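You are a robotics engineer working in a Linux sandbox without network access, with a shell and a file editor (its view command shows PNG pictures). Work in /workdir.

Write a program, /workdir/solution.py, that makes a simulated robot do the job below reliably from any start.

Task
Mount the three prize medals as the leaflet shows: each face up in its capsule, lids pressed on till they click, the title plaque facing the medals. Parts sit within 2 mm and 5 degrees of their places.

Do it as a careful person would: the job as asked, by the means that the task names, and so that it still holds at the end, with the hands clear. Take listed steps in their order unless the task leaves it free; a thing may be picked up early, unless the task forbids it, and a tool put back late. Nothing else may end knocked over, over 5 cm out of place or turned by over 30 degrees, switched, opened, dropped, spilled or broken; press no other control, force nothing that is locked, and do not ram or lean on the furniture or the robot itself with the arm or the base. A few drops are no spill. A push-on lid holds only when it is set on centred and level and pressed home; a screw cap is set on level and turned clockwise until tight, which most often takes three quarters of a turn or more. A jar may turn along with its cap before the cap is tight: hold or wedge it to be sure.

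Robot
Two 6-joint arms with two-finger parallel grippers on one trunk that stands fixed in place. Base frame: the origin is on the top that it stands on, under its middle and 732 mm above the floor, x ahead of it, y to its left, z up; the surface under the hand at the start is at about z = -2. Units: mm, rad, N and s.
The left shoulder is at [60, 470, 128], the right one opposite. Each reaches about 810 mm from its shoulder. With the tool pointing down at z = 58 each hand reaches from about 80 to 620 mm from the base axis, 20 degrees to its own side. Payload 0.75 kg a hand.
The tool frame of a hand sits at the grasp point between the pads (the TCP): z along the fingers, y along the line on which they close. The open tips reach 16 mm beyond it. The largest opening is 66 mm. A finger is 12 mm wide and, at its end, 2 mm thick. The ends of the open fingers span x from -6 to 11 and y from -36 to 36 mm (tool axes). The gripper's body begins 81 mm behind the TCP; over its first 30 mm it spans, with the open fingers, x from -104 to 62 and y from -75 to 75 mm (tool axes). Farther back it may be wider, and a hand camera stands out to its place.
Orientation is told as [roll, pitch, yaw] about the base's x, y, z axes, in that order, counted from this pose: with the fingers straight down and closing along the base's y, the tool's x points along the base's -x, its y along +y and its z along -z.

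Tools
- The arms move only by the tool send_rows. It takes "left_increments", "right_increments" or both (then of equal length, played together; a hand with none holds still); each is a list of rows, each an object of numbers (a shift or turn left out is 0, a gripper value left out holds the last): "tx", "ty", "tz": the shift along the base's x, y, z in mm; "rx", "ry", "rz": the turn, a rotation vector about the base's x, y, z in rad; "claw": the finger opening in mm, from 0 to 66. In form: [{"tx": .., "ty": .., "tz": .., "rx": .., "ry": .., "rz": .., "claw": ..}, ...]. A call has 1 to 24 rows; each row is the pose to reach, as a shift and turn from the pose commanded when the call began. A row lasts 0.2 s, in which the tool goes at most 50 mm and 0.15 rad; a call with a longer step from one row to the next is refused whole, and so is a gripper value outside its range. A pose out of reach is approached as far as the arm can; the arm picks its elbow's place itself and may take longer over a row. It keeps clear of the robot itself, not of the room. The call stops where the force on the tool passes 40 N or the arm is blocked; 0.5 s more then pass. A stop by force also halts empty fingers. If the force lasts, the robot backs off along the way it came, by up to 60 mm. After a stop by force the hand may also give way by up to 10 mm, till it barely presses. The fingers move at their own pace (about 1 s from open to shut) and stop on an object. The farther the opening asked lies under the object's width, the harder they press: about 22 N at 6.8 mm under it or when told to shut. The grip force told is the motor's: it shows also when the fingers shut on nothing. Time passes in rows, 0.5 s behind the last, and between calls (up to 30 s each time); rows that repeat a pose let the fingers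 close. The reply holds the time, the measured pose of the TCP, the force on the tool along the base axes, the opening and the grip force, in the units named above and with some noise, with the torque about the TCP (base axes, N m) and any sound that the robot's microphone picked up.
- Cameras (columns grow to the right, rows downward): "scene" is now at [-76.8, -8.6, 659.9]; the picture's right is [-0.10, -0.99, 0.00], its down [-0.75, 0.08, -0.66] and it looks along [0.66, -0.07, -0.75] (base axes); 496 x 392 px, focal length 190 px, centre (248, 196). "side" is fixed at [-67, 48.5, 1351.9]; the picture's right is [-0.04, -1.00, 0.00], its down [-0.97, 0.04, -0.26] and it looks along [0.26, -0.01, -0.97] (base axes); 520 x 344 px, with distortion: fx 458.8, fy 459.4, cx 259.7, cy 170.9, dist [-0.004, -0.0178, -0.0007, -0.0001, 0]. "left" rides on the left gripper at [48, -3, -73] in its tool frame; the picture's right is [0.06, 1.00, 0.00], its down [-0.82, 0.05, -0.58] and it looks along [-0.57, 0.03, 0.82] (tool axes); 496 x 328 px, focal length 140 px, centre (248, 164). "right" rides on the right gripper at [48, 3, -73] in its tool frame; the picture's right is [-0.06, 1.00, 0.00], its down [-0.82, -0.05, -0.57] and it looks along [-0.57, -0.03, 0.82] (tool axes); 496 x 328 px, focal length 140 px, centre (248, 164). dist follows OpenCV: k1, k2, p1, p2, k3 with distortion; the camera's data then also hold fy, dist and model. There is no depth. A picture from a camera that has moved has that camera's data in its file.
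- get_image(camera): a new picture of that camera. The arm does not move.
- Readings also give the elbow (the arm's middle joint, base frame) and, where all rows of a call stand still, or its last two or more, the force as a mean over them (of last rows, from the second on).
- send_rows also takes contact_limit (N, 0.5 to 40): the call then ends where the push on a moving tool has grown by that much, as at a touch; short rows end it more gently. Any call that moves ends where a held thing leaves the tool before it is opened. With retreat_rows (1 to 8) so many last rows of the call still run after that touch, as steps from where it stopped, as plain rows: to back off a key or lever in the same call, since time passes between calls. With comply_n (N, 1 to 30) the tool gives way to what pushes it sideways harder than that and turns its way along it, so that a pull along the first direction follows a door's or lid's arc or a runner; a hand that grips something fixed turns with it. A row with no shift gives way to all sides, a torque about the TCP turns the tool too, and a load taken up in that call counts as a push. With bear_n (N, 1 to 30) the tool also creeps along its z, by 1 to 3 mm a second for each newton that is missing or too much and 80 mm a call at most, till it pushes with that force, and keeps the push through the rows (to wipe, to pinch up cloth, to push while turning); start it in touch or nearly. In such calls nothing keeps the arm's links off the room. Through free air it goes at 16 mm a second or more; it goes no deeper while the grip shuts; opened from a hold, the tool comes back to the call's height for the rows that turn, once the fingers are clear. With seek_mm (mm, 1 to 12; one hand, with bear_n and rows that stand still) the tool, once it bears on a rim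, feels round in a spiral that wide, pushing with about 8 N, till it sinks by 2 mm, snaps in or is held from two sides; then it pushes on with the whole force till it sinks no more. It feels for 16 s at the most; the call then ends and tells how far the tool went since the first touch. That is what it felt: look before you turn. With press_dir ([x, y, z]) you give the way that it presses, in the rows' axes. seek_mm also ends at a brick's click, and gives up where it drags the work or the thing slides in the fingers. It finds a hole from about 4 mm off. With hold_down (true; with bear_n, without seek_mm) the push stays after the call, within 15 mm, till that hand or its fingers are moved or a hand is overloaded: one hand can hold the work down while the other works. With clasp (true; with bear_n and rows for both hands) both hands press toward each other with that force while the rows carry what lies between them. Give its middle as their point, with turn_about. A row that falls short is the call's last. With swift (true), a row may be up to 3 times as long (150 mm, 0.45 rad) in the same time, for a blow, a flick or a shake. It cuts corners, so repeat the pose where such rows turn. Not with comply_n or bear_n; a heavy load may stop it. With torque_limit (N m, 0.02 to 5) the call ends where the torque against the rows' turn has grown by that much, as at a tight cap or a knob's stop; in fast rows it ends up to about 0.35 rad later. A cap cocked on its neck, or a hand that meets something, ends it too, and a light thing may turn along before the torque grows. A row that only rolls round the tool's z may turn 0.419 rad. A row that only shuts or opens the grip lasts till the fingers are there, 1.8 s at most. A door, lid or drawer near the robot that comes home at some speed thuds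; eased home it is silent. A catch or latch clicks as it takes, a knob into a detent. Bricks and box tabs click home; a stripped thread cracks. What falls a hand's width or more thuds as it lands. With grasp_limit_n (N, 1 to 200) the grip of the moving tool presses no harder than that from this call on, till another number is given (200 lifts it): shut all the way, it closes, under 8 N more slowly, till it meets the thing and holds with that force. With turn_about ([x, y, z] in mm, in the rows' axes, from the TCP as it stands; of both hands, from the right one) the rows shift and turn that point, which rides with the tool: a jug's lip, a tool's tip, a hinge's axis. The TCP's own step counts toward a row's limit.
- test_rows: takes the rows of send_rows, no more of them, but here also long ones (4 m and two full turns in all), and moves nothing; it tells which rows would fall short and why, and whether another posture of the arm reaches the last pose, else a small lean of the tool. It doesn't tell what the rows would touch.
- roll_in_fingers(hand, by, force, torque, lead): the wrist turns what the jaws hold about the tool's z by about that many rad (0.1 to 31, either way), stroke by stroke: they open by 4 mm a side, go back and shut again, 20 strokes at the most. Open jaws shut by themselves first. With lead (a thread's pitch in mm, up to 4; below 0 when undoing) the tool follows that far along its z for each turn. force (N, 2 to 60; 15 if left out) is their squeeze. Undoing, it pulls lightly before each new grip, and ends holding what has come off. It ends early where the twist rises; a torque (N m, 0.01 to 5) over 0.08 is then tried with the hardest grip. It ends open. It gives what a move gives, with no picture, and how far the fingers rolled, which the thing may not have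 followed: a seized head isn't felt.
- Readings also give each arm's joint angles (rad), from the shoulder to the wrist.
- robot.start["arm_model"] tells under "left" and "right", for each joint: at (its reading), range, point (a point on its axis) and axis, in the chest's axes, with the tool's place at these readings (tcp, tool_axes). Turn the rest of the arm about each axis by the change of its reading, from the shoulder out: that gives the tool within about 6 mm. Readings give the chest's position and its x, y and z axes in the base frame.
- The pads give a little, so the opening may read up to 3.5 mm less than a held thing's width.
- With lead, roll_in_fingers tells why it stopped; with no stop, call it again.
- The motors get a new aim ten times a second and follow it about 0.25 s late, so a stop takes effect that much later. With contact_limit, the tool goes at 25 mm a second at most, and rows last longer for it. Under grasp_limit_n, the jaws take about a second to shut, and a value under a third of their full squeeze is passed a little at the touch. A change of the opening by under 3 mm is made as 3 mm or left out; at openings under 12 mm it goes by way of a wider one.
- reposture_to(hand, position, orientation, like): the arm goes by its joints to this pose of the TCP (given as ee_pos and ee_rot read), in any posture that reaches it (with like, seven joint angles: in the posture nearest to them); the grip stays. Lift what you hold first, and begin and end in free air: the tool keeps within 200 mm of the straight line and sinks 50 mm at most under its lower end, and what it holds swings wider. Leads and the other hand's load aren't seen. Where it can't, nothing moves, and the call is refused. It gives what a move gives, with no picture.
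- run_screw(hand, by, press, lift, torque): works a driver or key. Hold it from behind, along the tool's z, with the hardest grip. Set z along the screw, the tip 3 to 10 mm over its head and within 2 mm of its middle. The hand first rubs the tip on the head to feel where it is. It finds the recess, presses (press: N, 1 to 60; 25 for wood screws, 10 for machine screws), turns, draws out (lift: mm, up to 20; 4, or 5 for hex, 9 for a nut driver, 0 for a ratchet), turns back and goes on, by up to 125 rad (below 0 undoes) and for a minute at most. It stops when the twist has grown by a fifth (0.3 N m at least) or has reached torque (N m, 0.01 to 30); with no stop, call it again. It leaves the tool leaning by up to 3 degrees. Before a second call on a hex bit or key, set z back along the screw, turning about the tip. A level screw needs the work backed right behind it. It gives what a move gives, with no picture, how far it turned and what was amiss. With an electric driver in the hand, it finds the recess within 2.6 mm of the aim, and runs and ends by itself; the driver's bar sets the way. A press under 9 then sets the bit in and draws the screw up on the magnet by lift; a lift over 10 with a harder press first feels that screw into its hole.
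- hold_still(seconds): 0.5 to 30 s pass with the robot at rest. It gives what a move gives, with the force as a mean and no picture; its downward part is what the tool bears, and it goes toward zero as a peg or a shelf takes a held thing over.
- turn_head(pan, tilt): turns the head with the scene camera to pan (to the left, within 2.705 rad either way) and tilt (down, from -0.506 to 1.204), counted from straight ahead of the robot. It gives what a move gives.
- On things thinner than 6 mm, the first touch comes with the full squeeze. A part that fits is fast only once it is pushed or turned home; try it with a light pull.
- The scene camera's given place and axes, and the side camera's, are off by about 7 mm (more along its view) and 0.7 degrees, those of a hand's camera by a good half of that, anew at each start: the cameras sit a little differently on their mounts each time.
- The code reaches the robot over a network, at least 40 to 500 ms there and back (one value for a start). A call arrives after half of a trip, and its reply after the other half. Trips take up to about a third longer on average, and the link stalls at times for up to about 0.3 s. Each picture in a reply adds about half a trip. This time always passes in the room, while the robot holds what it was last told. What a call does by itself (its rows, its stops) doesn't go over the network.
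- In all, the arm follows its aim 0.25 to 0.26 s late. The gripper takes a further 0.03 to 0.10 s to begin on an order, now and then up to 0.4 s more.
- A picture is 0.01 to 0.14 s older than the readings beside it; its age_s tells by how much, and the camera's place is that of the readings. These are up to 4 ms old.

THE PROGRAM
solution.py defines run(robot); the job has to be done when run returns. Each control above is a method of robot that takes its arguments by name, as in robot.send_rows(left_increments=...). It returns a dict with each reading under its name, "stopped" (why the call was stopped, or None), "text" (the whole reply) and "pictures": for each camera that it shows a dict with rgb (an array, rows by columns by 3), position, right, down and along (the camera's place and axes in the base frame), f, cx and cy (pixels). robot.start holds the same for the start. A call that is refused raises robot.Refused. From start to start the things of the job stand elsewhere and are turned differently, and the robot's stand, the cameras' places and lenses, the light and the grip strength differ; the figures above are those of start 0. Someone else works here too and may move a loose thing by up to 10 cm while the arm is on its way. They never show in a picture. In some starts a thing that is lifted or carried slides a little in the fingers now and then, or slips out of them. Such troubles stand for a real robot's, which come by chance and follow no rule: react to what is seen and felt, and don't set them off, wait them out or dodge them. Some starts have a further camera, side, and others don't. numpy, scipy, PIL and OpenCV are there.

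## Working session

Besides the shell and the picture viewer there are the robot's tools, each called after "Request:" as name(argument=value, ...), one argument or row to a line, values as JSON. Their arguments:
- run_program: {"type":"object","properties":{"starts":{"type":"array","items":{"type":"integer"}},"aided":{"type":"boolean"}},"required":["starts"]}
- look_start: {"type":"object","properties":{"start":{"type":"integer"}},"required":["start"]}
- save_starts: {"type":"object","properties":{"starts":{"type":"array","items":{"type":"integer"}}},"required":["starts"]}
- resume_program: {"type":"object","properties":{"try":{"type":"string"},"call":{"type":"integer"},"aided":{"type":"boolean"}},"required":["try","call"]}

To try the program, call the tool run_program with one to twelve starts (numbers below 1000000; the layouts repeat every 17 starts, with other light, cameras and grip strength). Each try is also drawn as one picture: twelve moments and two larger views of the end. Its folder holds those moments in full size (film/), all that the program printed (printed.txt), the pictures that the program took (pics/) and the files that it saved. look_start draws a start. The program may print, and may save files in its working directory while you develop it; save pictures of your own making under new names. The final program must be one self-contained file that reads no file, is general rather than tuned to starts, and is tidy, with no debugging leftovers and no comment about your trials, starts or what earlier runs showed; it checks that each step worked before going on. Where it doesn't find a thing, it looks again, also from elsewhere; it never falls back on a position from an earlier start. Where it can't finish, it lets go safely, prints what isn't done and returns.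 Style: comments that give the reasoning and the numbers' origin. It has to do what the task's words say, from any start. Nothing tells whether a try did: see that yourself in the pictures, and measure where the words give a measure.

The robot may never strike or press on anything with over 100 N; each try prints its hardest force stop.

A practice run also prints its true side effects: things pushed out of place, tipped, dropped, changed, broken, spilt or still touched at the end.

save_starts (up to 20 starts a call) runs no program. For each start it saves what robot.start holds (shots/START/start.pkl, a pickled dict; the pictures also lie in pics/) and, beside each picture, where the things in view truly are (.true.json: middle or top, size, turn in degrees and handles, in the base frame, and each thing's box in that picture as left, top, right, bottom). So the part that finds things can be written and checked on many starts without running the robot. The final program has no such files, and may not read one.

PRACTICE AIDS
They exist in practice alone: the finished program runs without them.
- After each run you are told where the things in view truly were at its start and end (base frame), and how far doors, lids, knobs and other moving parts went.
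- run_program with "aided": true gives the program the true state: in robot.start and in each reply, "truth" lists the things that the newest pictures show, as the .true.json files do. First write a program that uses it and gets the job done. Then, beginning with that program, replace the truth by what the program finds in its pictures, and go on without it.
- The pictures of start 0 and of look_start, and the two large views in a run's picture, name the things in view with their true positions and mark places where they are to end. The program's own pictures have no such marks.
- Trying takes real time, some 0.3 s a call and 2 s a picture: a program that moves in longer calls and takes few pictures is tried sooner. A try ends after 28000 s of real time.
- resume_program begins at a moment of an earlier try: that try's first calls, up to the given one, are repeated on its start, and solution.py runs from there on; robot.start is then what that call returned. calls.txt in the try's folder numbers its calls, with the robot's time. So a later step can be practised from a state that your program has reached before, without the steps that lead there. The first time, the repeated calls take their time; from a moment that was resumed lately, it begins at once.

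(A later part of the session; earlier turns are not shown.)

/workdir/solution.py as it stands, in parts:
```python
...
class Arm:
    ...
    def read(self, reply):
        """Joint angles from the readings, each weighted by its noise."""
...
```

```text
truly, parts that move: numbering press knob turns from 0 (shut) to 18 (open) degrees: -0 at the start, -0 to -0 on the way, -0 at the end; postage printer print key slides from 0 (shut) to 3 (open) mm: -0 at the start, -0 to -0 on the way, -0 at the end; library seal press lever turns from 0 (shut) to 26 (open) degrees: -0 at the start, -0 to -0 on the way, -0 at the end; library seal press seal die slides from 0 (shut) to 16 (open) mm: -0 at the start, -0 to -0 on the way, -0 at the end; sleeve heat sealer bar turns from 0 (shut) to 24 (open) degrees: -0 at the start, -0 to -0 on the way, -0 at the end; desk right top drawer slides from 0 (shut) to 360 (open) mm: 0 at the start, 0 to 0 on the way, 0 at the end
All three medals and the plaque are mounted.

start 116: the program ran to its end; ended at 755 s after 447 calls; force stops 0; side effects: none; picture: runs/046_start116/film.png
truly, at the start (base frame, mm): small capsule cup middle [174.0, 216.0, 14.0], turned 161.0 degrees; bronze prize medal middle [347.0, -70.0, 24.0], turned -97.0 degrees; large capsule cup middle [263.0, 111.0, 21.0], turned 1.0 degrees; gold prize medal middle [336.0, -159.0, 24.0], turned -97.0 degrees; medium capsule cup middle [389.0, 230.0, 21.0], turned -109.0 degrees; silver prize medal middle [358.0, 24.0, 24.0], turned -97.0 degrees; title plaque middle [394.0, 141.0, 28.0], turned -97.0 degrees; small capsule lid middle [289.0, -238.0, 17.0], turned 53.0 degrees; large capsule lid middle [139.0, -255.0, 17.0],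 turned 18.0 degrees; medium capsule lid middle [279.0, -318.0, 17.0], turned -127.0 degrees; medal board middle [282.0, -62.0, 10.0], turned -97.0 degrees; medal stand middle [237.0, -57.0, 25.0], turned -97.0 degrees; medal leaflet middle [556.0, -102.0, 131.0], turned -94.0 degrees; library seal press lever middle [313.0, 513.0, 131.0], turned to -0.0 degrees (shut 0.0, open 26.0); library seal press seal die middle [339.0, 510.0, 57.0], slid to -0.0 (shut 0.0, open 16.0); sleeve heat sealer bar middle [594.0, 249.0, 94.0], turned to -0.0 degrees (shut 0.0, open 24.0)
truly, at the end (base frame, mm): small capsule cup middle [236.0, 19.0, 37.0], turned -124.0 degrees; bronze prize medal middle [235.0, 19.0, 42.0], turned -96.0 degrees; large capsule cup middle [227.0, -56.0, 37.0], turned -9.0 degrees; gold prize medal middle [227.0, -56.0, 42.0], turned -99.0 degrees; medium capsule cup middle [218.0, -134.0, 37.0], turned -171.0 degrees; silver prize medal middle [218.0, -134.0, 42.0], turned -97.0 degrees; title plaque middle [276.0, -61.0, 44.0], turned -96.0 degrees; small capsule lid middle [236.0, 19.0, 43.0], turned 84.0 degrees; large capsule lid middle [227.0, -56.0, 43.0], turned 15.0 degrees; medium capsule lid middle [218.0, -134.0, 43.0], turned -99.0 degrees; library seal press lever middle [313.0, 513.0, 131.0], turned to -0.0 degrees (shut 0.0, open 26.0); library seal press seal die middle [339.0, 510.0, 57.0], slid to -0.0 (shut 0.0, open 16.0); postage printer print key middle [489.0, -454.0, 128.0], slid to -0.0 (shut 0.0, open 3.0); library seal press middle [339.0, 510.0, 48.0], turned -97.0 degrees; numbering press knob middle [201.0, -632.0, 73.0], turned to -0.0 degrees (shut 0.0, open 18.0); postage printer middle [502.0, -455.0, 61.0], turned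 -97.0 degrees
truly, parts that move: library seal press lever turns from 0 (shut) to 26 (open) degrees: -0 at the start, -0 to -0 on the way, -0 at the end; library seal press seal die slides from 0 (shut) to 16 (open) mm: -0 at the start, -0 to -0 on the way, -0 at the end; sleeve heat sealer bar turns from 0 (shut) to 24 (open) degrees: -0 at the start, -0 to -0 on the way, -0 at the end; postage printer print key slides from 0 (shut) to 3 (open) mm: -0 at the start, -0 to -0 on the way, -0 at the end; numbering press knob turns from 0 (shut) to 18 (open) degrees: -0 at the start, -0 to -0 on the way, -0 at the end; hole punch lever turns from 0 (shut) to 20 (open) degrees: -0 at the start, -0 to -0 on the way, -0 at the end; desk right top drawer slides from 0 (shut) to 360 (open) mm: 0 at the start, 0 to 0 on the way, 0 at the end
All three medals and the plaque are mounted.

start 288: the program ran to its end; ended at 710 s after 458 calls; force stops 0; side effects: none; picture: runs/046_start288/film.png
truly, at the start (base frame, mm): small capsule cup middle [146.0, 311.0, 14.0], turned -157.0 degrees; bronze prize medal middle [374.0, 68.0, 21.0], turned -83.0 degrees; large capsule cup middle [245.0, 244.0, 18.0], turned 100.0 degrees; gold prize medal middle [385.0, -21.0, 21.0], turned -83.0 degrees; medium capsule cup middle [295.0, 364.0, 18.0], turned -118.0 degrees; silver prize medal middle [363.0, 162.0, 21.0], turned -83.0 degrees; title plaque middle [372.0, 284.0, 26.0], turned -83.0 degrees; small capsule lid middle [390.0, -177.0, 14.0], turned 45.0 degrees; large capsule lid middle [243.0, -228.0, 14.0], turned 119.0 degrees; medium capsule lid middle [310.0, -124.0, 14.0], turned 99.0 degrees; numbering press knob middle [363.0,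 -512.0, 71.0], turned to -0.0 degrees (shut 0.0, open 18.0); numbering press middle [367.0, -512.0, 39.0], turned -83.0 degrees; postage printer print key middle [603.0, -272.0, 126.0], slid to -0.0 (shut 0.0, open 3.0); sleeve heat sealer bar middle [541.0, 436.0, 92.0], turned to -0.0 degrees (shut 0.0, open 24.0); postcard bundle middle [665.0, -491.0, 51.0], turned -102.0 degrees; postcard bundle middle [653.0, -483.0, 29.0], turned -76.0 degrees
truly, at the end (base frame, mm): small capsule cup middle [245.0, 129.0, 34.0], turned -163.0 degrees; bronze prize medal middle [245.0, 130.0, 40.0], turned -85.0 degrees; large capsule cup middle [255.0, 54.0, 34.0], turned 82.0 degrees; gold prize medal middle [255.0, 53.0, 40.0], turned -82.0 degrees; medium capsule cup middle [264.0, -24.0, 34.0], turned -163.0 degrees; silver prize medal middle [264.0, -25.0, 40.0], turned -84.0 degrees; title plaque middle [304.0, 59.0, 42.0], turned -83.0 degrees; small capsule lid middle [245.0, 129.0, 41.0], turned 105.0 degrees; large capsule lid middle [255.0, 54.0, 41.0], turned 132.0 degrees; medium capsule lid middle [264.0, -24.0, 41.0], turned 109.0 degrees; numbering press knob middle [363.0, -512.0, 71.0], turned to -0.0 degrees (shut 0.0, open 18.0); library seal press lever middle [206.0, 627.0, 128.0], turned to -0.0 degrees (shut 0.0, open 26.0); numbering press middle [367.0, -512.0, 39.0], turned -83.0 degrees; library seal press seal die middle [232.0, 630.0, 55.0], slid to -0.0 (shut 0.0, open 16.0); sleeve heat sealer bar middle [541.0, 436.0, 92.0], turned to -0.0 degrees (shut 0.0, open 24.0); library seal press middle [232.0, 630.0, 46.0], turned -83.0 degrees
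truly, parts that move: numbering press knob turns from 0 (shut) to 18 (open) degrees: -0 at the start, -0 to -0 on the way, -0 at the end; postage printer print key slides from 0 (shut) to 3 (open) mm: -0 at the start, -0 to -0 on the way, -0 at the end; sleeve heat sealer bar turns from 0 (shut) to 24 (open) degrees: -0 at the start, -0 to -0 on the way, -0 at the end; library seal press lever turns from 0 (shut) to 26 (open) degrees: -0 at the start, -0 to -0 on the way, -0 at the end; library seal press seal die slides from 0 (shut) to 16 (open) mm: -0 at the start, -0 to -0 on the way, -0 at the end; desk right top drawer slides from 0 (shut) to 360 (open) mm: 0 at the start, 0 to 0 on the way, 0 at the end
All three medals and the plaque are mounted.

start 289: the program ran to its end; ended at 662 s after 399 calls; force stops 0; side effects: none; picture: runs/046_start289/film.png
truly, at the start (base frame, mm): small capsule cup middle [248.0, 296.0, 20.0], turned -15.0 degrees; bronze prize medal middle [383.0, 2.0, 23.0], turned -96.0 degrees; large capsule cup middle [267.0, 190.0, 20.0], turned -96.0 degrees; gold prize medal middle [374.0, -87.0, 23.0], turned -96.0 degrees; medium capsule cup middle [316.0, 295.0, 20.0], turned -161.0 degrees; silver prize medal middle [393.0, 97.0, 23.0], turned -96.0 degrees; title plaque middle [428.0, 214.0, 28.0], turned -96.0 degrees; large capsule lid middle [161.0, -301.0, 10.0], turned -45.0 degrees; medium capsule lid middle [169.0, -154.0, 13.0], turned -169.0 degrees; medal stand middle [274.0, 13.0, 25.0], turned -96.0 degrees; medal board middle [319.0, 9.0, 10.0], turned -96.0 degrees; library seal press lever middle [342.0, 584.0, 130.0], turned to -0.0 degrees (shut 0.0, open 26.0); library seal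 press seal die middle [369.0, 582.0, 56.0], slid to -0.0 (shut 0.0, open 16.0); medal leaflet middle [584.0, -15.0, 130.0], turned -100.0 degrees; library seal press middle [369.0, 582.0, 48.0], turned -96.0 degrees; sleeve heat sealer bar middle [627.0, 324.0, 94.0], turned to -0.0 degrees (shut 0.0, open 24.0)
truly, at the end (base frame, mm): small capsule cup middle [271.0, 91.0, 36.0], turned -51.0 degrees; bronze prize medal middle [271.0, 91.0, 42.0], turned -95.0 degrees; large capsule cup middle [263.0, 14.0, 36.0], turned -107.0 degrees; gold prize medal middle [263.0, 14.0, 42.0], turned -96.0 degrees; medium capsule cup middle [255.0, -63.0, 36.0], turned 166.0 degrees; silver prize medal middle [255.0, -64.0, 42.0], turned -96.0 degrees; title plaque middle [312.0, 10.0, 44.0], turned -96.0 degrees; small capsule lid middle [271.0, 91.0, 43.0], turned 112.0 degrees; large capsule lid middle [263.0, 14.0, 43.0], turned -39.0 degrees; medium capsule lid middle [255.0, -63.0, 43.0], turned 153.0 degrees; library seal press lever middle [342.0, 584.0, 130.0], turned to -0.0 degrees (shut 0.0, open 26.0); numbering press knob middle [244.0, -562.0, 73.0], turned to -0.0 degrees (shut 0.0, open 18.0); library seal press seal die middle [369.0, 582.0, 56.0], slid to -0.0 (shut 0.0, open 16.0); postage printer print key middle [531.0, -380.0, 128.0], slid to -0.0 (shut 0.0, open 3.0); numbering press middle [248.0, -562.0, 41.0], turned -96.0 degrees; library seal press middle [369.0, 582.0, 48.0], turned -96.0 degrees
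truly, parts that move: library seal press lever turns from 0 (shut) to 26 (open) degrees: -0 at the start, -0 to -0 on the way, -0 at the end; library seal press seal die slides from 0 (shut) to 16 (open) mm: -0 at the start, -0 to -0 on the way, -0 at the end; sleeve heat sealer bar turns from 0 (shut) to 24 (open) degrees: -0 at the start, -0 to -0 on the way, -0 at the end; numbering press knob turns from 0 (shut) to 18 (open) degrees: -0 at the start, -0 to -0 on the way, -0 at the end; postage printer print key slides from 0 (shut) to 3 (open) mm: -0 at the start, -0 to -0 on the way, -0 at the end; desk right top drawer slides from 0 (shut) to 360 (open) mm: 0 at the start, 0 to 0 on the way, 0 at the end
All three medals and the plaque are mounted.

start 290: the program ran to its end; ended at 750 s after 507 calls; force stops 0; side effects: none; picture: runs/046_start290/film.png
truly, at the start (base frame, mm): small capsule cup middle [173.0, 211.0, 6.0], turned -27.0 degrees; bronze prize medal middle [371.0, -68.0, 16.0], turned -92.0 degrees; large capsule cup middle [331.0, 191.0, 13.0], turned -10.0 degrees; gold prize medal middle [368.0, -158.0, 16.0], turned -92.0 degrees; medium capsule cup middle [253.0, 256.0, 9.0], turned -89.0 degrees; silver prize medal middle [374.0, 27.0, 16.0], turned -92.0 degrees; title plaque middle [401.0, 146.0, 21.0], turned -92.0 degrees; small capsule lid middle [332.0, -234.0, 9.0], turned 131.0 degrees; large capsule lid middle [204.0, -383.0, 6.0], turned 56.0 degrees; medium capsule lid middle [170.0, -241.0, 7.0], turned 43.0 degrees; postage printer print key middle [546.0, -439.0, 121.0], slid to -0.0 (shut 0.0, open 3.0); postage printer middle [558.0, -439.0, 53.0], turned -92.0 degrees; numbering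 press knob middle [273.0, -640.0, 66.0], turned to -0.0 degrees (shut 0.0, open 18.0); numbering press middle [277.0, -640.0, 34.0], turned -92.0 degrees; postcard bundle middle [564.0, -654.0, 24.0], turned -85.0 degrees; postcard bundle middle [574.0, -665.0, 46.0], turned -111.0 degrees
truly, at the end (base frame, mm): small capsule cup middle [253.0, 11.0, 29.0], turned 17.0 degrees; bronze prize medal middle [252.0, 11.0, 35.0], turned -92.0 degrees; large capsule cup middle [250.0, -64.0, 29.0], turned -34.0 degrees; gold prize medal middle [250.0, -65.0, 35.0], turned -90.0 degrees; medium capsule cup middle [248.0, -143.0, 29.0], turned -98.0 degrees; silver prize medal middle [247.0, -143.0, 35.0], turned -89.0 degrees; title plaque middle [300.0, -65.0, 37.0], turned -92.0 degrees; small capsule lid middle [253.0, 11.0, 36.0], turned 157.0 degrees; large capsule lid middle [250.0, -64.0, 36.0], turned 76.0 degrees; medium capsule lid middle [248.0, -143.0, 36.0], turned -38.0 degrees; library seal press lever middle [288.0, 510.0, 124.0], turned to -0.0 degrees (shut 0.0, open 26.0); library seal press seal die middle [315.0, 509.0, 50.0], slid to -0.0 (shut 0.0, open 16.0); library seal press middle [315.0, 509.0, 41.0], turned -92.0 degrees; numbering press knob middle [273.0, -640.0, 66.0], turned to -0.0 degrees (shut 0.0, open 18.0); postage printer print key middle [546.0, -439.0, 121.0], slid to -0.0 (shut 0.0, open 3.0); coin counting bank zero key middle [527.0, 557.0, 71.0], slid to -0.0 (shut 0.0, open 3.0)
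truly, parts that move: postage printer print key slides from 0 (shut) to 3 (open) mm: -0 at the start, -0 to -0 on the way, -0 at the end; numbering press knob turns from 0 (shut) to 18 (open) degrees: -0 at the start, -0 to -0 on the way, -0 at the end; library seal press lever turns from 0 (shut) to 26 (open) degrees: -0 at the start, -0 to -0 on the way, -0 at the end; library seal press seal die slides from 0 (shut) to 16 (open) mm: -0 at the start, -0 to -0 on the way, -0 at the end; coin counting bank zero key slides from 0 (shut) to 3 (open) mm: -0 at the start, -0 to -0 on the way, -0 at the end; sleeve heat sealer bar turns from 0 (shut) to 24 (open) degrees: -0 at the start, -0 to -0 on the way, -0 at the end; desk right top drawer slides from 0 (shut) to 360 (open) mm: 0 at the start, 0 to 0 on the way, 0 at the end
All three medals and the plaque are mounted.

start 291: the program ran to its end; ended at 673 s after 429 calls; force stops 0; side effects: none; picture: runs/046_start291/film.png
truly, at the start (base frame, mm): small capsule cup middle [229.0, 273.0, 13.0], turned 105.0 degrees; bronze prize medal middle [366.0, 5.0, 16.0], turned -94.0 degrees; large capsule cup middle [316.0, 286.0, 13.0], turned -2.0 degrees; gold prize medal middle [360.0, -85.0, 16.0], turned -94.0 degrees; medium capsule cup middle [458.0, 245.0, 7.0], turned 172.0 degrees; silver prize medal middle [372.0, 100.0, 16.0], turned -94.0 degrees; title plaque middle [402.0, 218.0, 20.0], turned -94.0 degrees; small capsule lid middle [359.0, -220.0, 9.0], turned 61.0 degrees; large capsule lid middle [226.0, -302.0, 7.0], turned 83.0 degrees; medium capsule lid middle [158.0, -167.0, 6.0], turned 179.0 degrees; medal stand middle [256.0, 12.0, 17.0], turned -94.0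 degrees; medal board middle [301.0, 9.0, 2.0], turned -94.0 degrees; library seal press lever middle [301.0, 585.0, 123.0], turned to -0.0 degrees (shut 0.0, open 26.0); medal leaflet middle [556.0, -55.0, 123.0], turned -97.0 degrees; library seal press seal die middle [328.0, 584.0, 49.0], slid to -0.0 (shut 0.0, open 16.0); sleeve heat sealer bar middle [597.0, 336.0, 87.0], turned to -0.0 degrees (shut 0.0, open 24.0)
truly, at the end (base frame, mm): small capsule cup middle [251.0, 89.0, 29.0], turned 90.0 degrees; bronze prize medal middle [250.0, 90.0, 34.0], turned -91.0 degrees; large capsule cup middle [246.0, 13.0, 29.0], turned -35.0 degrees; gold prize medal middle [245.0, 12.0, 34.0], turned -93.0 degrees; medium capsule cup middle [241.0, -66.0, 29.0], turned 83.0 degrees; silver prize medal middle [241.0, -67.0, 34.0], turned -94.0 degrees; title plaque middle [295.0, 10.0, 36.0], turned -93.0 degrees; small capsule lid middle [251.0, 89.0, 35.0], turned 92.0 degrees; large capsule lid middle [246.0, 13.0, 35.0], turned 163.0 degrees; medium capsule lid middle [241.0, -66.0, 35.0], turned 104.0 degrees; library seal press lever middle [301.0, 585.0, 123.0], turned to -0.0 degrees (shut 0.0, open 26.0); numbering press knob middle [250.0, -564.0, 65.0], turned to -0.0 degrees (shut 0.0, open 18.0); library seal press seal die middle [328.0, 584.0, 49.0], slid to -0.0 (shut 0.0, open 16.0); numbering press middle [254.0, -564.0, 33.0], turned -94.0 degrees; postage printer print key middle [529.0, -371.0, 120.0], slid to -0.0 (shut 0.0, open 3.0); library seal press middle [328.0, 584.0, 40.0], turned -94.0 degrees
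truly, parts that move: library seal press lever turns from 0 (shut) to 26 (open) degrees: -0 at the start, -0 to -0 on the way, -0 at the end; library seal press seal die slides from 0 (shut) to 16 (open) mm: -0 at the start, -0 to -0 on the way, -0 at the end; sleeve heat sealer bar turns from 0 (shut) to 24 (open) degrees: -0 at the start, -0 to -0 on the way, -0 at the end; numbering press knob turns from 0 (shut) to 18 (open) degrees: -0 at the start, -0 to -0 on the way, -0 at the end; postage printer print key slides from 0 (shut) to 3 (open) mm: -0 at the start, -0 to -0 on the way, -0 at the end; desk right top drawer slides from 0 (shut) to 360 (open) mm: 0 at the start, 0 to 0 on the way, 0 at the end
All three medals and the plaque are mounted.
```

```bash
cd /workdir; python3 res.py 046 | cut -c1-200 | head -70; for r in 282 114 120 150 153 161 180 116 288 289 290 291; do n=$(grep -n "PLAN title" runs/046_start$r/notes.txt | head -1 | cut -d: -f1); echo == $r; tail -n +$n runs/046_start$r/notes.txt | grep -E "held|TROUBLE" | sed -E "s/\[\(.*//; s/ +/ /g; s/\[ /[/g; s/d \[[^]]*\]//" | cut -c1-110; done
```

```text
start114 505c l z16/27/26 t0/0/0 y-1 | s z16/27/26 t0/0/0 y-2 | m z16/27/26 t0/0/0 y+0 | P z15 t0 y+0
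       444 TROUBLE title plaque it has to be set down and taken anew')
start116 447c l z16/27/26 t0/0/0 y-2 | s z16/27/26 t0/0/0 y+1 | m z16/27/26 t0/0/0 y+0 | P z15 t0 y+1
start120 498c l z16/28/27 t0/0/0 y+1 | s z16/28/27 t0/0/0 y+1 | m z16/28/27 t0/0/0 y+1 | P z16 t0 y+0
       35 TROUBLE large cup row 5 (left hand): the held thing left the tool; the commanded pose is now the 
       439 TROUBLE title plaque it has to be set down and taken anew')
start150 501c l z16/27/26 t0/0/0 y+1 | s z16/27/26 t0/0/0 y-2 | m z16/27/26 t0/0/0 y-1 | P z15 t0 y+0
       37 TROUBLE large cup row 11 (left hand): the held thing left the tool; the commanded pose is now the
       145 TROUBLE medium cup it is not where it was')
start153 400c l z16/28/27 t0/0/0 y+3 | s z16/28/27 t0/0/0 y+1 | m z16/28/27 t0/0/0 y-1 | P z16 t0 y+0
start161 513c l z16/27/27 t0/0/0 y+1 | s z16/27/27 t0/0/0 y+0 | m z16/27/27 t0/0/0 y-1 | P z15 t0 y+0
start180 440c l z16/27/27 t0/0/0 y+1 | s z16/27/27 t0/0/0 y-1 | m z16/27/27 t0/0/0 y-1 | P z15 t0 y+0
start282 440c l z16/27/27 t0/0/0 y-1 | s z16/27/27 t0/0/0 y+0 | m z16/27/27 t0/0/0 y+2 | P z15 t0 y+0
start288 458c l z16/28/27 t0/0/0 y+1 | s z16/28/27 t0/0/0 y-2 | m z16/28/27 t0/0/0 y-1 | P z16 t0 y+0
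       66 TROUBLE small cup it is not where it was')
start289 399c l z16/28/27 t0/0/0 y+0 | s z16/28/27 t0/0/0 y+1 | m z16/28/27 t0/0/0 y+0 | P z16 t0 y+0
start290 507c l z16/28/27 t0/0/0 y+2 | s z16/28/27 t0/0/0 y+0 | m z16/28/27 t0/0/0 y+3 | P z16 t0 y+0
       253 TROUBLE large lid the arm stopped: out of reach')
start291 429c l z16/27/26 t0/0/0 y+1 | s z16/27/26 t0/0/0 y+3 | m z16/27/26 t0/0/0 y+0 | P z15 t0 y+1
== 282
399 hel d [-0.7 0. 0. ] True at [130.8 215.6 24.5] t0.3 TRUE [131.6 216.4 24.4] t1 y0 
401 hel d [-0. -0. -0.] True at [75.8 216.7 5.3] t0.2 TRUE [76.4 216.4 4.4] t0 y0 
403 hel d [0. 0. 0.] True at [77.3 2.1 7.1] t0.1 TRUE [77.7 2.2 7.4] t0 y0 
405 hel d [0.2 -0. -0. ] True at [62.8 5.8 45.2] t6.4 TRUE [62.7 6.5 44.5] t6 y0 
== 114
422 hel d [0.2 -0. -0. ] True at [131. 217.3 22.7] t0.4 TRUE [132.6 216.4 22.4] t0 y1 
424 hel d [-0. 0. 0.] True at [76.9 218.7 5.8] t0.2 TRUE [77.5 216.7 5.4] t1 y0 
426 hel d [-0.2 0. 0. ] True at [77.4 1.2 7.8] t0.1 TRUE [76.6 0.9 7.4] t0 y1 
428 hel d [0.2 -0. -0. ] True at [64.8 -2.4 34.6] t5.7 TRUE [64.8 -3.7 33.5] t6 y1 
444 hel d [0. 0. 0.] False at [64.7 -2.5 46. ] t6.3 TRUE [63.9 -4. 45.5] t2 y0 
444 TROUBLE title plaque Trouble('it has to be set down and taken anew')
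446 hel d [0. 0. 0.] False at [68.9 77.6 7.3] t0.6 TRUE [68.1 76.5 6.4] t4 y0 
448 hel d [0. 0. 0.] False at [69.1 77.2 3.6] t0.2 TRUE [68.3 75.5 2.4] t4 y0 
466 hel d [0.5 -0.1 0. ] True at [66.9 72.6 19.3] t0.7 TRUE [66.4 74.1 18.4] t1 y1 
468 hel d [0. 0. -0.] True at [73.8 73.8 7.6] t0.2 TRUE [73.4 74.9 6.4] t0 y0 
470 hel d [0. -0. 0.] True at [74.8 0.4 1.8] t0.4 TRUE [74.4 2.6 0.4] t1 y0 
472 hel d [0. -0. 0.] True at [62.2 -6.6 42.3] t6.9 TRUE [61.8 -5.3 41.5] t7 y0 
== 120
433 hel d [0. -0. -0.] True at [131.3 217. 22. ] t0.6 TRUE [131.6 217. 22.4] t0 y1 
435 hel d [0. 0. 0.] True at [76.5 218. 6.2] t0.3 TRUE [76.7 217.1 6.4] t0 y0 
437 hel d [-0. -0. 0.] True at [76.7 -1.2 9. ] t0.4 TRUE [77.1 -1.2 9.4] t1 y0 
439 hel d [0. 0. 0.] False at [63.8 -2.5 37.7] t5.8 TRUE [63. -3.2 34.5] t6 y0 
439 TROUBLE title plaque Trouble('it has to be set down and taken anew')
441 hel d [0. 0. 0.] False at [69.8 76.3 9. ] t0.4 TRUE [69.4 75.8 5.4] t0 y0 
443 hel d [0. 0. 0.] False at [70. 76.6 3.9] t0.1 TRUE [69.5 75.7 0.4] t0 y0 
463 hel d [0.7 -0.1 0. ] True at [69.8 72.1 21.1] t0.6 TRUE [68.6 73.5 21.4] t1 y1 
465 hel d [0. 0. -0.] True at [76.7 72.2 7.1] t0.2 TRUE [75.6 72.9 7.4] t0 y0 
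467 hel d [-0.2 0. 0. ] True at [75.8 1.5 2.8] t0.1 TRUE [75. 1.8 3.4] t0 y0 
469 hel d [0.2 -0. -0. ] True at [61.3 -7.7 39.9] t6.9 TRUE [61.1 -6.6 39.5] t7 y0 
== 150
465 hel d [-0.5 0.1 0. ] True at [131.2 215.1 22.6] t0.7 TRUE [131.2 216.3 21.4] t1 y0 
467 hel d [-0.2 0. 0. ] True at [77.4 216.5 5.5] t0.4 TRUE [77.7 217.8 5.4] t0 y0 
469 hel d [0. 0. -0.] True at [78. 2. 9.8] t0.3 TRUE [78.7 3.3 8.4] t0 y1 
471 hel d [0. 0. -0.] True at [64.7 -1.1 37.7] t5.5 TRUE [63.8 -1.1 37.5] t6 y0 
== 153
361 hel d [-0.2 -0. 0. ] True at [131.1 216.7 23.2] t0.6 TRUE [131.6 215.2 23.4] t0 y0 
363 hel d [0. 0. -0.] True at [75.9 217.4 6.2] t0.3 TRUE [76.2 216.4 6.4] t0 y0 
365 hel d [0. 0. -0.] True at [75.5 1.7 9.8] t0.2 TRUE [75.5 1.2 9.4] t0 y0 
367 hel d [0. 0. 0.] True at [62.5 -3.4 38.1] t5.5 TRUE [62.8 -4.8 37.5] t6 y0 
== 161
456 hel d [0. 0. -0.] True at [131. 216.1 23.3] t0.9 TRUE [131.2 215.5 23.4] t0 y0 
458 hel d [0. 0. 0.] True at [78.2 217.2 4.5] t0.1 TRUE [78.1 215.1 4.4] t0 y1 
460 hel d [0. 0. 0.] False at [78. 0.7 9.3] t0.2 TRUE [78.1 -0.5 5.4] t1 y0 
462 hel d [0. 0. 0.] False at [69.3 45.9 8.6] t0.7 TRUE [69.5 43.9 3.4] t0 y0 
464 hel d [0. 0. 0.] False at [70.4 44.4 5.7] t0.1 TRUE [69.9 41.8 0.4] t0 y0 
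482 hel d [0.2 -0. 0. ] True at [69. 39.4 18.7] t0.5 TRUE [69. 39.6 18.4] t1 y0 
484 hel d [-0. 0. -0.] True at [77. 39.6 6.3] t0.0 TRUE [76.2 39.5 6.4] t0 y0 
486 hel d [0. 0. -0.] True at [78.8 -0.3 -0. ] t0.4 TRUE [78.9 0.5 0.4] t0 y0 
488 hel d [-0. 0. 0.] True at [63.8 -4.7 43.2] t6.6 TRUE [64.1 -4. 43.5] t6 y0 
== 180
405 hel d [0.5 0. 0. ] True at [131.4 215.5 24.2] t0.5 TRUE [132.3 215.4 24.4] t1 y0 
407 hel d [0. -0. 0.] True at [76.3 216.3 6. ] t0.1 TRUE [77.5 216.3 6.4] t0 y0 
409 hel d [0. 0. 0.] True at [75.5 2. 6.9] t0.2 TRUE [75.7 2.3 6.4] t0 y0 
411 hel d [0. -0. 0.] True at [63.8 5.6 45.5] t6.3 TRUE [63.7 5.4 45.5] t6 y0 
== 116
409 hel d [0.2 -0. 0. ] True at [129.8 217.9 21.6] t0.5 TRUE [130.1 217.1 21.4] t0 y1 
411 hel d [0.2 -0. -0. ] True at [77.3 220.6 5.5] t0.2 TRUE [77.4 219.7 5.4] t0 y0 
413 hel d [-0.2 0. 0. ] True at [75.4 1.4 10.3] t0.1 TRUE [74.8 0.8 10.4] t0 y0 
415 hel d [0. 0. 0.] True at [62.3 -4.1 38.1] t5.7 TRUE [62.1 -4.4 37.5] t6 y0 
== 288
427 hel d [0.2 -0. 0. ] True at [131. 216. 24.4] t0.2 TRUE [132.9 215.8 24.4] t0 y0 
429 hel d [0. 0. -0.] True at [76.2 217.2 6.4] t0.4 TRUE [77.6 216.5 6.4] t0 y0 
431 hel d [0. 0. 0.] True at [75.8 1.8 8.1] t0.2 TRUE [76.8 2. 7.4] t0 y0 
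433 hel d [0. -0. 0.] True at [63.4 6. 46.8] t6.1 TRUE [64. 6.3 46.5] t6 y0 
== 289
353 hel d [-0.2 -0. 0. ] True at [130.6 216.4 23. ] t0.5 TRUE [131.5 216.2 23.4] t0 y0 
355 hel d [0.2 0. 0. ] True at [76.9 216.9 6.1] t0.1 TRUE [78.3 216.5 5.4] t0 y0 
357 hel d [0. -0. 0.] True at [75.2 0.4 8.7] t0.2 TRUE [74.7 0. 8.4] t0 y0 
359 hel d [0.2 0. -0. ] True at [62.9 -3.2 38.7] t5.7 TRUE [62.7 -3.8 38.5] t6 y1 
== 290
439 hel d [-0.7 0.1 0. ] True at [131.1 214.8 23. ] t0.8 TRUE [131.7 216. 23.4] t1 y0 
441 hel d [0. -0. -0.] True at [76.9 216.4 5.1] t0.3 TRUE [77.7 217.1 6.4] t1 y1 
443 hel d [0. 0. 0.] False at [75.9 1.8 8.7] t0.3 TRUE [78. 3. 5.4] t1 y1 
445 hel d [0. 0. 0.] False at [72.1 75.4 7.4] t0.5 TRUE [71.5 73.9 4.4] t1 y1 
447 hel d [0. 0. 0.] False at [71. 74.7 4.3] t0.3 TRUE [69.6 73.7 0.4] t1 y1 
465 hel d [0.2 -0. -0. ] True at [70.6 72.8 21.5] t0.7 TRUE [69.5 73.5 21.4] t1 y0 
467 hel d [0. 0. 0.] True at [74.8 72.1 7.1] t0.3 TRUE [73.6 72.7 7.4] t0 y0 
469 hel d [0. 0. -0.] True at [76.3 0.6 1. ] t0.5 TRUE [75.9 1.7 1.4] t0 y0 
471 hel d [-0. 0. -0.] True at [62.4 -7.1 38.5] t7.2 TRUE [62.1 -6.6 38.5] t7 y0 
== 291
394 hel d [0.7 0. 0. ] True at [130.4 218.2 22.6] t0.3 TRUE [130.5 216.9 23.4] t0 y0 
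396 hel d [0. 0. -0.] True at [76.3 220.1 4.4] t0.2 TRUE [76.3 218.2 4.4] t0 y1 
398 hel d [0. 0. 0.] True at [76. 1.9 8.3] t0.4 TRUE [75.9 0.7 8.4] t0 y0 
400 hel d [-0.2 -0. -0. ] True at [62.6 -4.3 39.4] t6.0 TRUE [63.1 -5.8 39.5] t6 y1 
```

```bash
cd /workdir; cat fin.py; python3 fin.py; cp solution.py old/v15/solution_final.py; wc solution.py; grep -nE "note\(|keep\(|versus|truth|pickle|open\(|#D" solution.py | head; python3 -c "import ast,sys; ast.parse(open('solution.py').read()); import solution; print('ok')"; sed -n 1,60p solution.py
```

```text
# builds the final solution.py (no dev hooks)
import re
s='\n\n'.join(open(f).read().strip('\n')+'\n' for f in ('p1_geom.py','p2_vision.py','p3_arm.py','p4_job.py'))
s=''.join(l for l in s.splitlines(True) if not l.rstrip().endswith('#D'))
open('solution.py','w').write(s)
for i,l in enumerate(s.split('\n'),1):
    if len(l)>120: print(i,len(l),l.strip())
print(len(s.split('\n')),'lines'); compile(s,'s','exec'); assert not re.search(r'\b(note|keep|versus)\(',s)
1696 lines
 1695 11241 88289 solution.py
ok
"""Mount three prize medals on their stand, as the leaflet shows.

The steps: cups into the sockets, medals into the cups, lids pressed on till they
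click, each capsule turned till its medal reads straight, plaque into the slot.

The arm's readings are off by millimetres and the parts have 0.6 mm to spare, so
everything is measured against the stand in the hand cameras' pictures. Every step is
checked by sight, touch or sound, and after a mishap the part is sought and taken anew.
Units are mm, rad and N; a pose is a 4 x 4 matrix.
"""
import copy
import itertools

import cv2
import numpy as np
from scipy.ndimage import gaussian_filter1d
from scipy.spatial.transform import Rotation

UP = np.array([0.0, 0.0, 1.0])
DOWN = np.diag([-1.0, 1.0, -1.0])  # the tool's axes at roll = pitch = yaw = 0
inv, norm = np.linalg.inv, np.linalg.norm


def turn(vector):
    return cv2.Rodrigues(np.asarray(vector, float))[0]


def turn_vector(matrix):
    return Rotation.from_matrix(matrix).as_rotvec()


def pose(rotation=np.eye(3), position=(0, 0, 0)):
    result = np.eye(4)
    result[:3, :3], result[:3, 3] = rotation, position
    return result


def nudge(x):
    """A small motion from three shifts and a rotation vector."""
    return pose(turn(x[3:6]), x[:3])


def gap(a, b):
    """Shift and rotation vector from pose a to pose b, in their common frame."""
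    return np.r_[b[:3, 3] - a[:3, 3], turn_vector(b[:3, :3] @ a[:3, :3].T)]


def shifted(a, shift):
    return pose(a[:3, :3], a[:3, 3] + shift)


def apply(a, points):
    return np.asarray(points, float) @ a[:3, :3].T + a[:3, 3]


def unit(vector):
    return vector / (norm(vector, axis=-1, keepdims=True) + 1e-12)


def wrap(angle):
```

Request:
run_program(
  starts=[292,293,294,295,296,297,298,299,300,301,302,303],
)

```text
start 292: the program ran to its end; ended at 725 s after 435 calls; force stops 0; side effects: none; picture: runs/047_start292/film.png
truly, at the start (base frame, mm): small capsule cup middle [418.0, 278.0, 9.0], turned 48.0 degrees; bronze prize medal middle [366.0, 32.0, 18.0], turned -85.0 degrees; large capsule cup middle [298.0, 247.0, 15.0], turned 95.0 degrees; gold prize medal middle [373.0, -58.0, 18.0], turned -85.0 degrees; medium capsule cup middle [326.0, 335.0, 15.0], turned -46.0 degrees; silver prize medal middle [358.0, 127.0, 18.0], turned -85.0 degrees; title plaque middle [371.0, 248.0, 23.0], turned -85.0 degrees; small capsule lid middle [411.0, -169.0, 11.0], turned -179.0 degrees; large capsule lid middle [215.0, -286.0, 8.0], turned 76.0 degrees; medium capsule lid middle [311.0, -292.0, 8.0], turned 14.0 degrees; medal stand middle [256.0, 23.0, 20.0], turned -85.0 degrees; medal board middle [301.0, 27.0, 5.0], turned -85.0 degrees; library seal press lever middle [219.0, 597.0, 125.0], turned to -0.0 degrees (shut 0.0, open 26.0); medal leaflet middle [573.0, 33.0, 125.0], turned -82.0 degrees; sleeve heat sealer bar middle [547.0, 393.0, 89.0], turned to -0.0 degrees (shut 0.0, open 24.0); library seal press seal die middle [246.0, 599.0, 51.0], slid to -0.0 (shut 0.0, open 16.0)
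truly, at the end (base frame, mm): small capsule cup middle [239.0, 98.0, 31.0], turned -64.0 degrees; bronze prize medal middle [239.0, 98.0, 37.0], turned -83.0 degrees; large capsule cup middle [245.0, 22.0, 31.0], turned 71.0 degrees; gold prize medal middle [245.0, 21.0, 37.0], turned -84.0 degrees; medium capsule cup middle [252.0, -55.0, 31.0], turned -58.0 degrees; silver prize medal middle [251.0, -55.0, 37.0], turned -85.0 degrees; title plaque middle [294.0, 27.0, 39.0], turned -85.0 degrees; small capsule lid middle [239.0, 98.0, 38.0], turned -176.0 degrees; large capsule lid middle [245.0, 22.0, 38.0], turned 95.0 degrees; medium capsule lid middle [252.0, -55.0, 38.0], turned 87.0 degrees; library seal press lever middle [219.0, 597.0, 125.0], turned to -0.0 degrees (shut 0.0, open 26.0); numbering press knob middle [332.0, -548.0, 68.0], turned to -0.0 degrees (shut 0.0, open 18.0); library seal press seal die middle [246.0, 599.0, 51.0], slid to -0.0 (shut 0.0, open 16.0); numbering press middle [336.0, -547.0, 36.0], turned -85.0 degrees; library seal press middle [246.0, 599.0, 43.0], turned -85.0 degrees; sleeve heat sealer bar middle [547.0, 393.0, 89.0], turned to -0.0 degrees (shut 0.0, open 24.0)
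truly, parts that move: library seal press lever turns from 0 (shut) to 26 (open) degrees: -0 at the start, -0 to -0 on the way, -0 at the end; sleeve heat sealer bar turns from 0 (shut) to 24 (open) degrees: -0 at the start, -0 to -0 on the way, -0 at the end; library seal press seal die slides from 0 (shut) to 16 (open) mm: -0 at the start, -0 to -0 on the way, -0 at the end; numbering press knob turns from 0 (shut) to 18 (open) degrees: -0 at the start, -0 to -0 on the way, -0 at the end; postage printer print key slides from 0 (shut) to 3 (open) mm: -0 at the start, -0 to -0 on the way, -0 at the end; desk right top drawer slides from 0 (shut) to 360 (open) mm: 66.8 at the start, 66.8 to 66.8 on the way, 66.8 at the end
All three medals and the plaque are mounted.

start 293: the program ran to its end; ended at 895 s after 489 calls; force stops 0; side effects: none; picture: runs/047_start293/film.png
truly, at the start (base frame, mm): small capsule cup middle [447.0, 216.0, 21.0], turned -8.0 degrees; bronze prize medal middle [383.0, -4.0, 24.0], turned -91.0 degrees; large capsule cup middle [300.0, 188.0, 21.0], turned 31.0 degrees; gold prize medal middle [381.0, -94.0, 24.0], turned -91.0 degrees; medium capsule cup middle [328.0, 267.0, 21.0], turned -106.0 degrees; silver prize medal middle [386.0, 91.0, 24.0], turned -91.0 degrees; title plaque middle [412.0, 210.0, 28.0], turned -91.0 degrees; small capsule lid middle [405.0, -198.0, 17.0], turned 82.0 degrees; large capsule lid middle [265.0, -308.0, 17.0], turned -89.0 degrees; medium capsule lid middle [173.0, -177.0, 11.0], turned -148.0 degrees; medal stand middle [273.0, -2.0, 25.0], turned -91.0 degrees; medal board middle [318.0, -3.0, 10.0], turned -91.0 degrees; medal leaflet middle [586.0,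 -49.0, 131.0], turned -95.0 degrees; library seal press lever middle [297.0, 573.0, 131.0], turned to -0.0 degrees (shut 0.0, open 26.0); sleeve heat sealer bar middle [601.0, 335.0, 95.0], turned to -0.0 degrees (shut 0.0, open 24.0); library seal press seal die middle [324.0, 572.0, 57.0], slid to -0.0 (shut 0.0, open 16.0)
truly, at the end (base frame, mm): small capsule cup middle [264.0, 75.0, 37.0], turned -93.0 degrees; bronze prize medal middle [263.0, 75.0, 42.0], turned -89.0 degrees; large capsule cup middle [263.0, -1.0, 37.0], turned 25.0 degrees; gold prize medal middle [262.0, -1.0, 42.0], turned -89.0 degrees; medium capsule cup middle [261.0, -78.0, 37.0], turned -117.0 degrees; silver prize medal middle [261.0, -78.0, 42.0], turned -92.0 degrees; title plaque middle [312.0, -1.0, 44.0], turned -91.0 degrees; small capsule lid middle [264.0, 75.0, 43.0], turned 99.0 degrees; large capsule lid middle [263.0, -1.0, 43.0], turned -52.0 degrees; medium capsule lid middle [261.0, -78.0, 43.0], turned -177.0 degrees; library seal press lever middle [297.0, 573.0, 131.0], turned to -0.0 degrees (shut 0.0, open 26.0); numbering press knob middle [288.0, -577.0, 73.0], turned to -0.0 degrees (shut 0.0, open 18.0); library seal press seal die middle [324.0, 572.0, 57.0], slid to -0.0 (shut 0.0, open 16.0); library seal press middle [324.0, 572.0, 48.0], turned -91.0 degrees; numbering press middle [292.0, -577.0, 41.0], turned -91.0 degrees; postage printer print key middle [560.0, -374.0, 128.0], slid to -0.0 (shut 0.0, open 3.0)
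truly, parts that move: library seal press lever turns from 0 (shut) to 26 (open) degrees: -0 at the start, -0 to -0 on the way, -0 at the end; sleeve heat sealer bar turns from 0 (shut) to 24 (open) degrees: -0 at the start, -0 to -0 on the way, -0 at the end; library seal press seal die slides from 0 (shut) to 16 (open) mm: -0 at the start, -0 to -0 on the way, -0 at the end; numbering press knob turns from 0 (shut) to 18 (open) degrees: -0 at the start, -0 to -0 on the way, -0 at the end; postage printer print key slides from 0 (shut) to 3 (open) mm: -0 at the start, -0 to -0 on the way, -0 at the end; coin counting bank zero key slides from 0 (shut) to 3 (open) mm: -0 at the start, -0 to -0 on the way, -0 at the end; desk right top drawer slides from 0 (shut) to 360 (open) mm: 0 at the start, 0 to 0 on the way, 0 at the end
All three medals and the plaque are mounted.

start 294: the program ran to its end; ended at 755 s after 489 calls; force stops 0; side effects: none; picture: runs/047_start294/film.png
truly, at the start (base frame, mm): small capsule cup middle [232.0, 197.0, 20.0], turned 96.0 degrees; bronze prize medal middle [400.0, -92.0, 23.0], turned -90.0 degrees; large capsule cup middle [254.0, 124.0, 20.0], turned -170.0 degrees; gold prize medal middle [400.0, -182.0, 23.0], turned -90.0 degrees; medium capsule cup middle [415.0, 206.0, 20.0], turned -2.0 degrees; silver prize medal middle [399.0, 3.0, 23.0], turned -90.0 degrees; title plaque middle [421.0, 123.0, 27.0], turned -90.0 degrees; small capsule lid middle [392.0, -342.0, 16.0], turned -51.0 degrees; large capsule lid middle [245.0, -370.0, 16.0], turned 61.0 degrees; medium capsule lid middle [266.0, -266.0, 16.0], turned -90.0 degrees; medal stand middle [290.0, -93.0, 24.0], turned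 -90.0 degrees; medal board middle [335.0, -93.0, 9.0], turned -90.0 degrees; sleeve heat sealer bar middle [606.0, 254.0, 93.0], turned to -0.0 degrees (shut 0.0, open 24.0); medal leaflet middle [596.0, -158.0, 130.0], turned -88.0 degrees; library seal press lever middle [294.0, 482.0, 130.0], turned to -0.0 degrees (shut 0.0, open 26.0); sleeve heat sealer middle [595.0, 254.0, 35.0], turned -90.0 degrees
truly, at the end (base frame, mm): small capsule cup middle [278.0, -17.0, 36.0], turned 92.0 degrees; bronze prize medal middle [277.0, -18.0, 41.0], turned -88.0 degrees; large capsule cup middle [279.0, -94.0, 36.0], turned 171.0 degrees; gold prize medal middle [279.0, -94.0, 41.0], turned -88.0 degrees; medium capsule cup middle [279.0, -171.0, 36.0], turned -67.0 degrees; silver prize medal middle [279.0, -171.0, 41.0], turned -89.0 degrees; title plaque middle [328.0, -93.0, 43.0], turned -90.0 degrees; small capsule lid middle [278.0, -17.0, 42.0], turned -13.0 degrees; large capsule lid middle [279.0, -94.0, 42.0], turned 80.0 degrees; medium capsule lid middle [279.0, -171.0, 42.0], turned -78.0 degrees; library seal press lever middle [294.0, 482.0, 130.0], turned to -0.0 degrees (shut 0.0, open 26.0); library seal press seal die middle [321.0, 482.0, 56.0], slid to -0.0 (shut 0.0, open 16.0); library seal press middle [321.0, 482.0, 47.0], turned -90.0 degrees; hole punch lever middle [297.0, 672.0, 72.0], turned to -0.0 degrees (shut 0.0, open 20.0); numbering press knob middle [324.0, -668.0, 72.0], turned to -0.0 degrees (shut 0.0, open 18.0); coin counting bank zero key middle [531.0, 539.0, 77.0], slid to -0.0 (shut 0.0, open 3.0)
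truly, parts that move: sleeve heat sealer bar turns from 0 (shut) to 24 (open) degrees: -0 at the start, -0 to -0 on the way, -0 at the end; library seal press lever turns from 0 (shut) to 26 (open) degrees: -0 at the start, -0 to -0 on the way, -0 at the end; library seal press seal die slides from 0 (shut) to 16 (open) mm: -0 at the start, -0 to -0 on the way, -0 at the end; hole punch lever turns from 0 (shut) to 20 (open) degrees: -0 at the start, -0 to -0 on the way, -0 at the end; numbering press knob turns from 0 (shut) to 18 (open) degrees: -0 at the start, -0 to -0 on the way, -0 at the end; coin counting bank zero key slides from 0 (shut) to 3 (open) mm: -0 at the start, -0 to -0 on the way, -0 at the end; postage printer print key slides from 0 (shut) to 3 (open) mm: -0 at the start, -0 to -0 on the way, -0 at the end
All three medals and the plaque are mounted.

start 295: the program ran to its end; ended at 679 s after 428 calls; force stops 0; side effects: none; picture: runs/047_start295/film.png
truly, at the start (base frame, mm): small capsule cup middle [287.0, 221.0, 17.0], turned 75.0 degrees; bronze prize medal middle [398.0, -2.0, 20.0], turned -95.0 degrees; large capsule cup middle [362.0, 283.0, 17.0], turned 108.0 degrees; gold prize medal middle [389.0, -92.0, 20.0], turned -95.0 degrees; medium capsule cup middle [456.0, 297.0, 17.0], turned 98.0 degrees; silver prize medal middle [407.0, 92.0, 20.0], turned -95.0 degrees; title plaque middle [441.0, 209.0, 25.0], turned -95.0 degrees; small capsule lid middle [414.0, -204.0, 13.0], turned 114.0 degrees; large capsule lid middle [262.0, -341.0, -1.0], turned 96.0 degrees; medium capsule lid middle [216.0, -156.0, 13.0], turned 141.0 degrees; medal stand middle [288.0, 8.0, 22.0], turned -95.0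 degrees; medal board middle [333.0, 4.0, 7.0], turned -95.0 degrees; medal leaflet middle [592.0, -28.0, 127.0], turned -99.0 degrees; library seal press lever middle [352.0, 580.0, 128.0], turned to -0.0 degrees (shut 0.0, open 26.0); library seal press seal die middle [379.0, 577.0, 54.0], slid to -0.0 (shut 0.0, open 16.0); sleeve heat sealer bar middle [639.0, 321.0, 91.0], turned to -0.0 degrees (shut 0.0, open 24.0)
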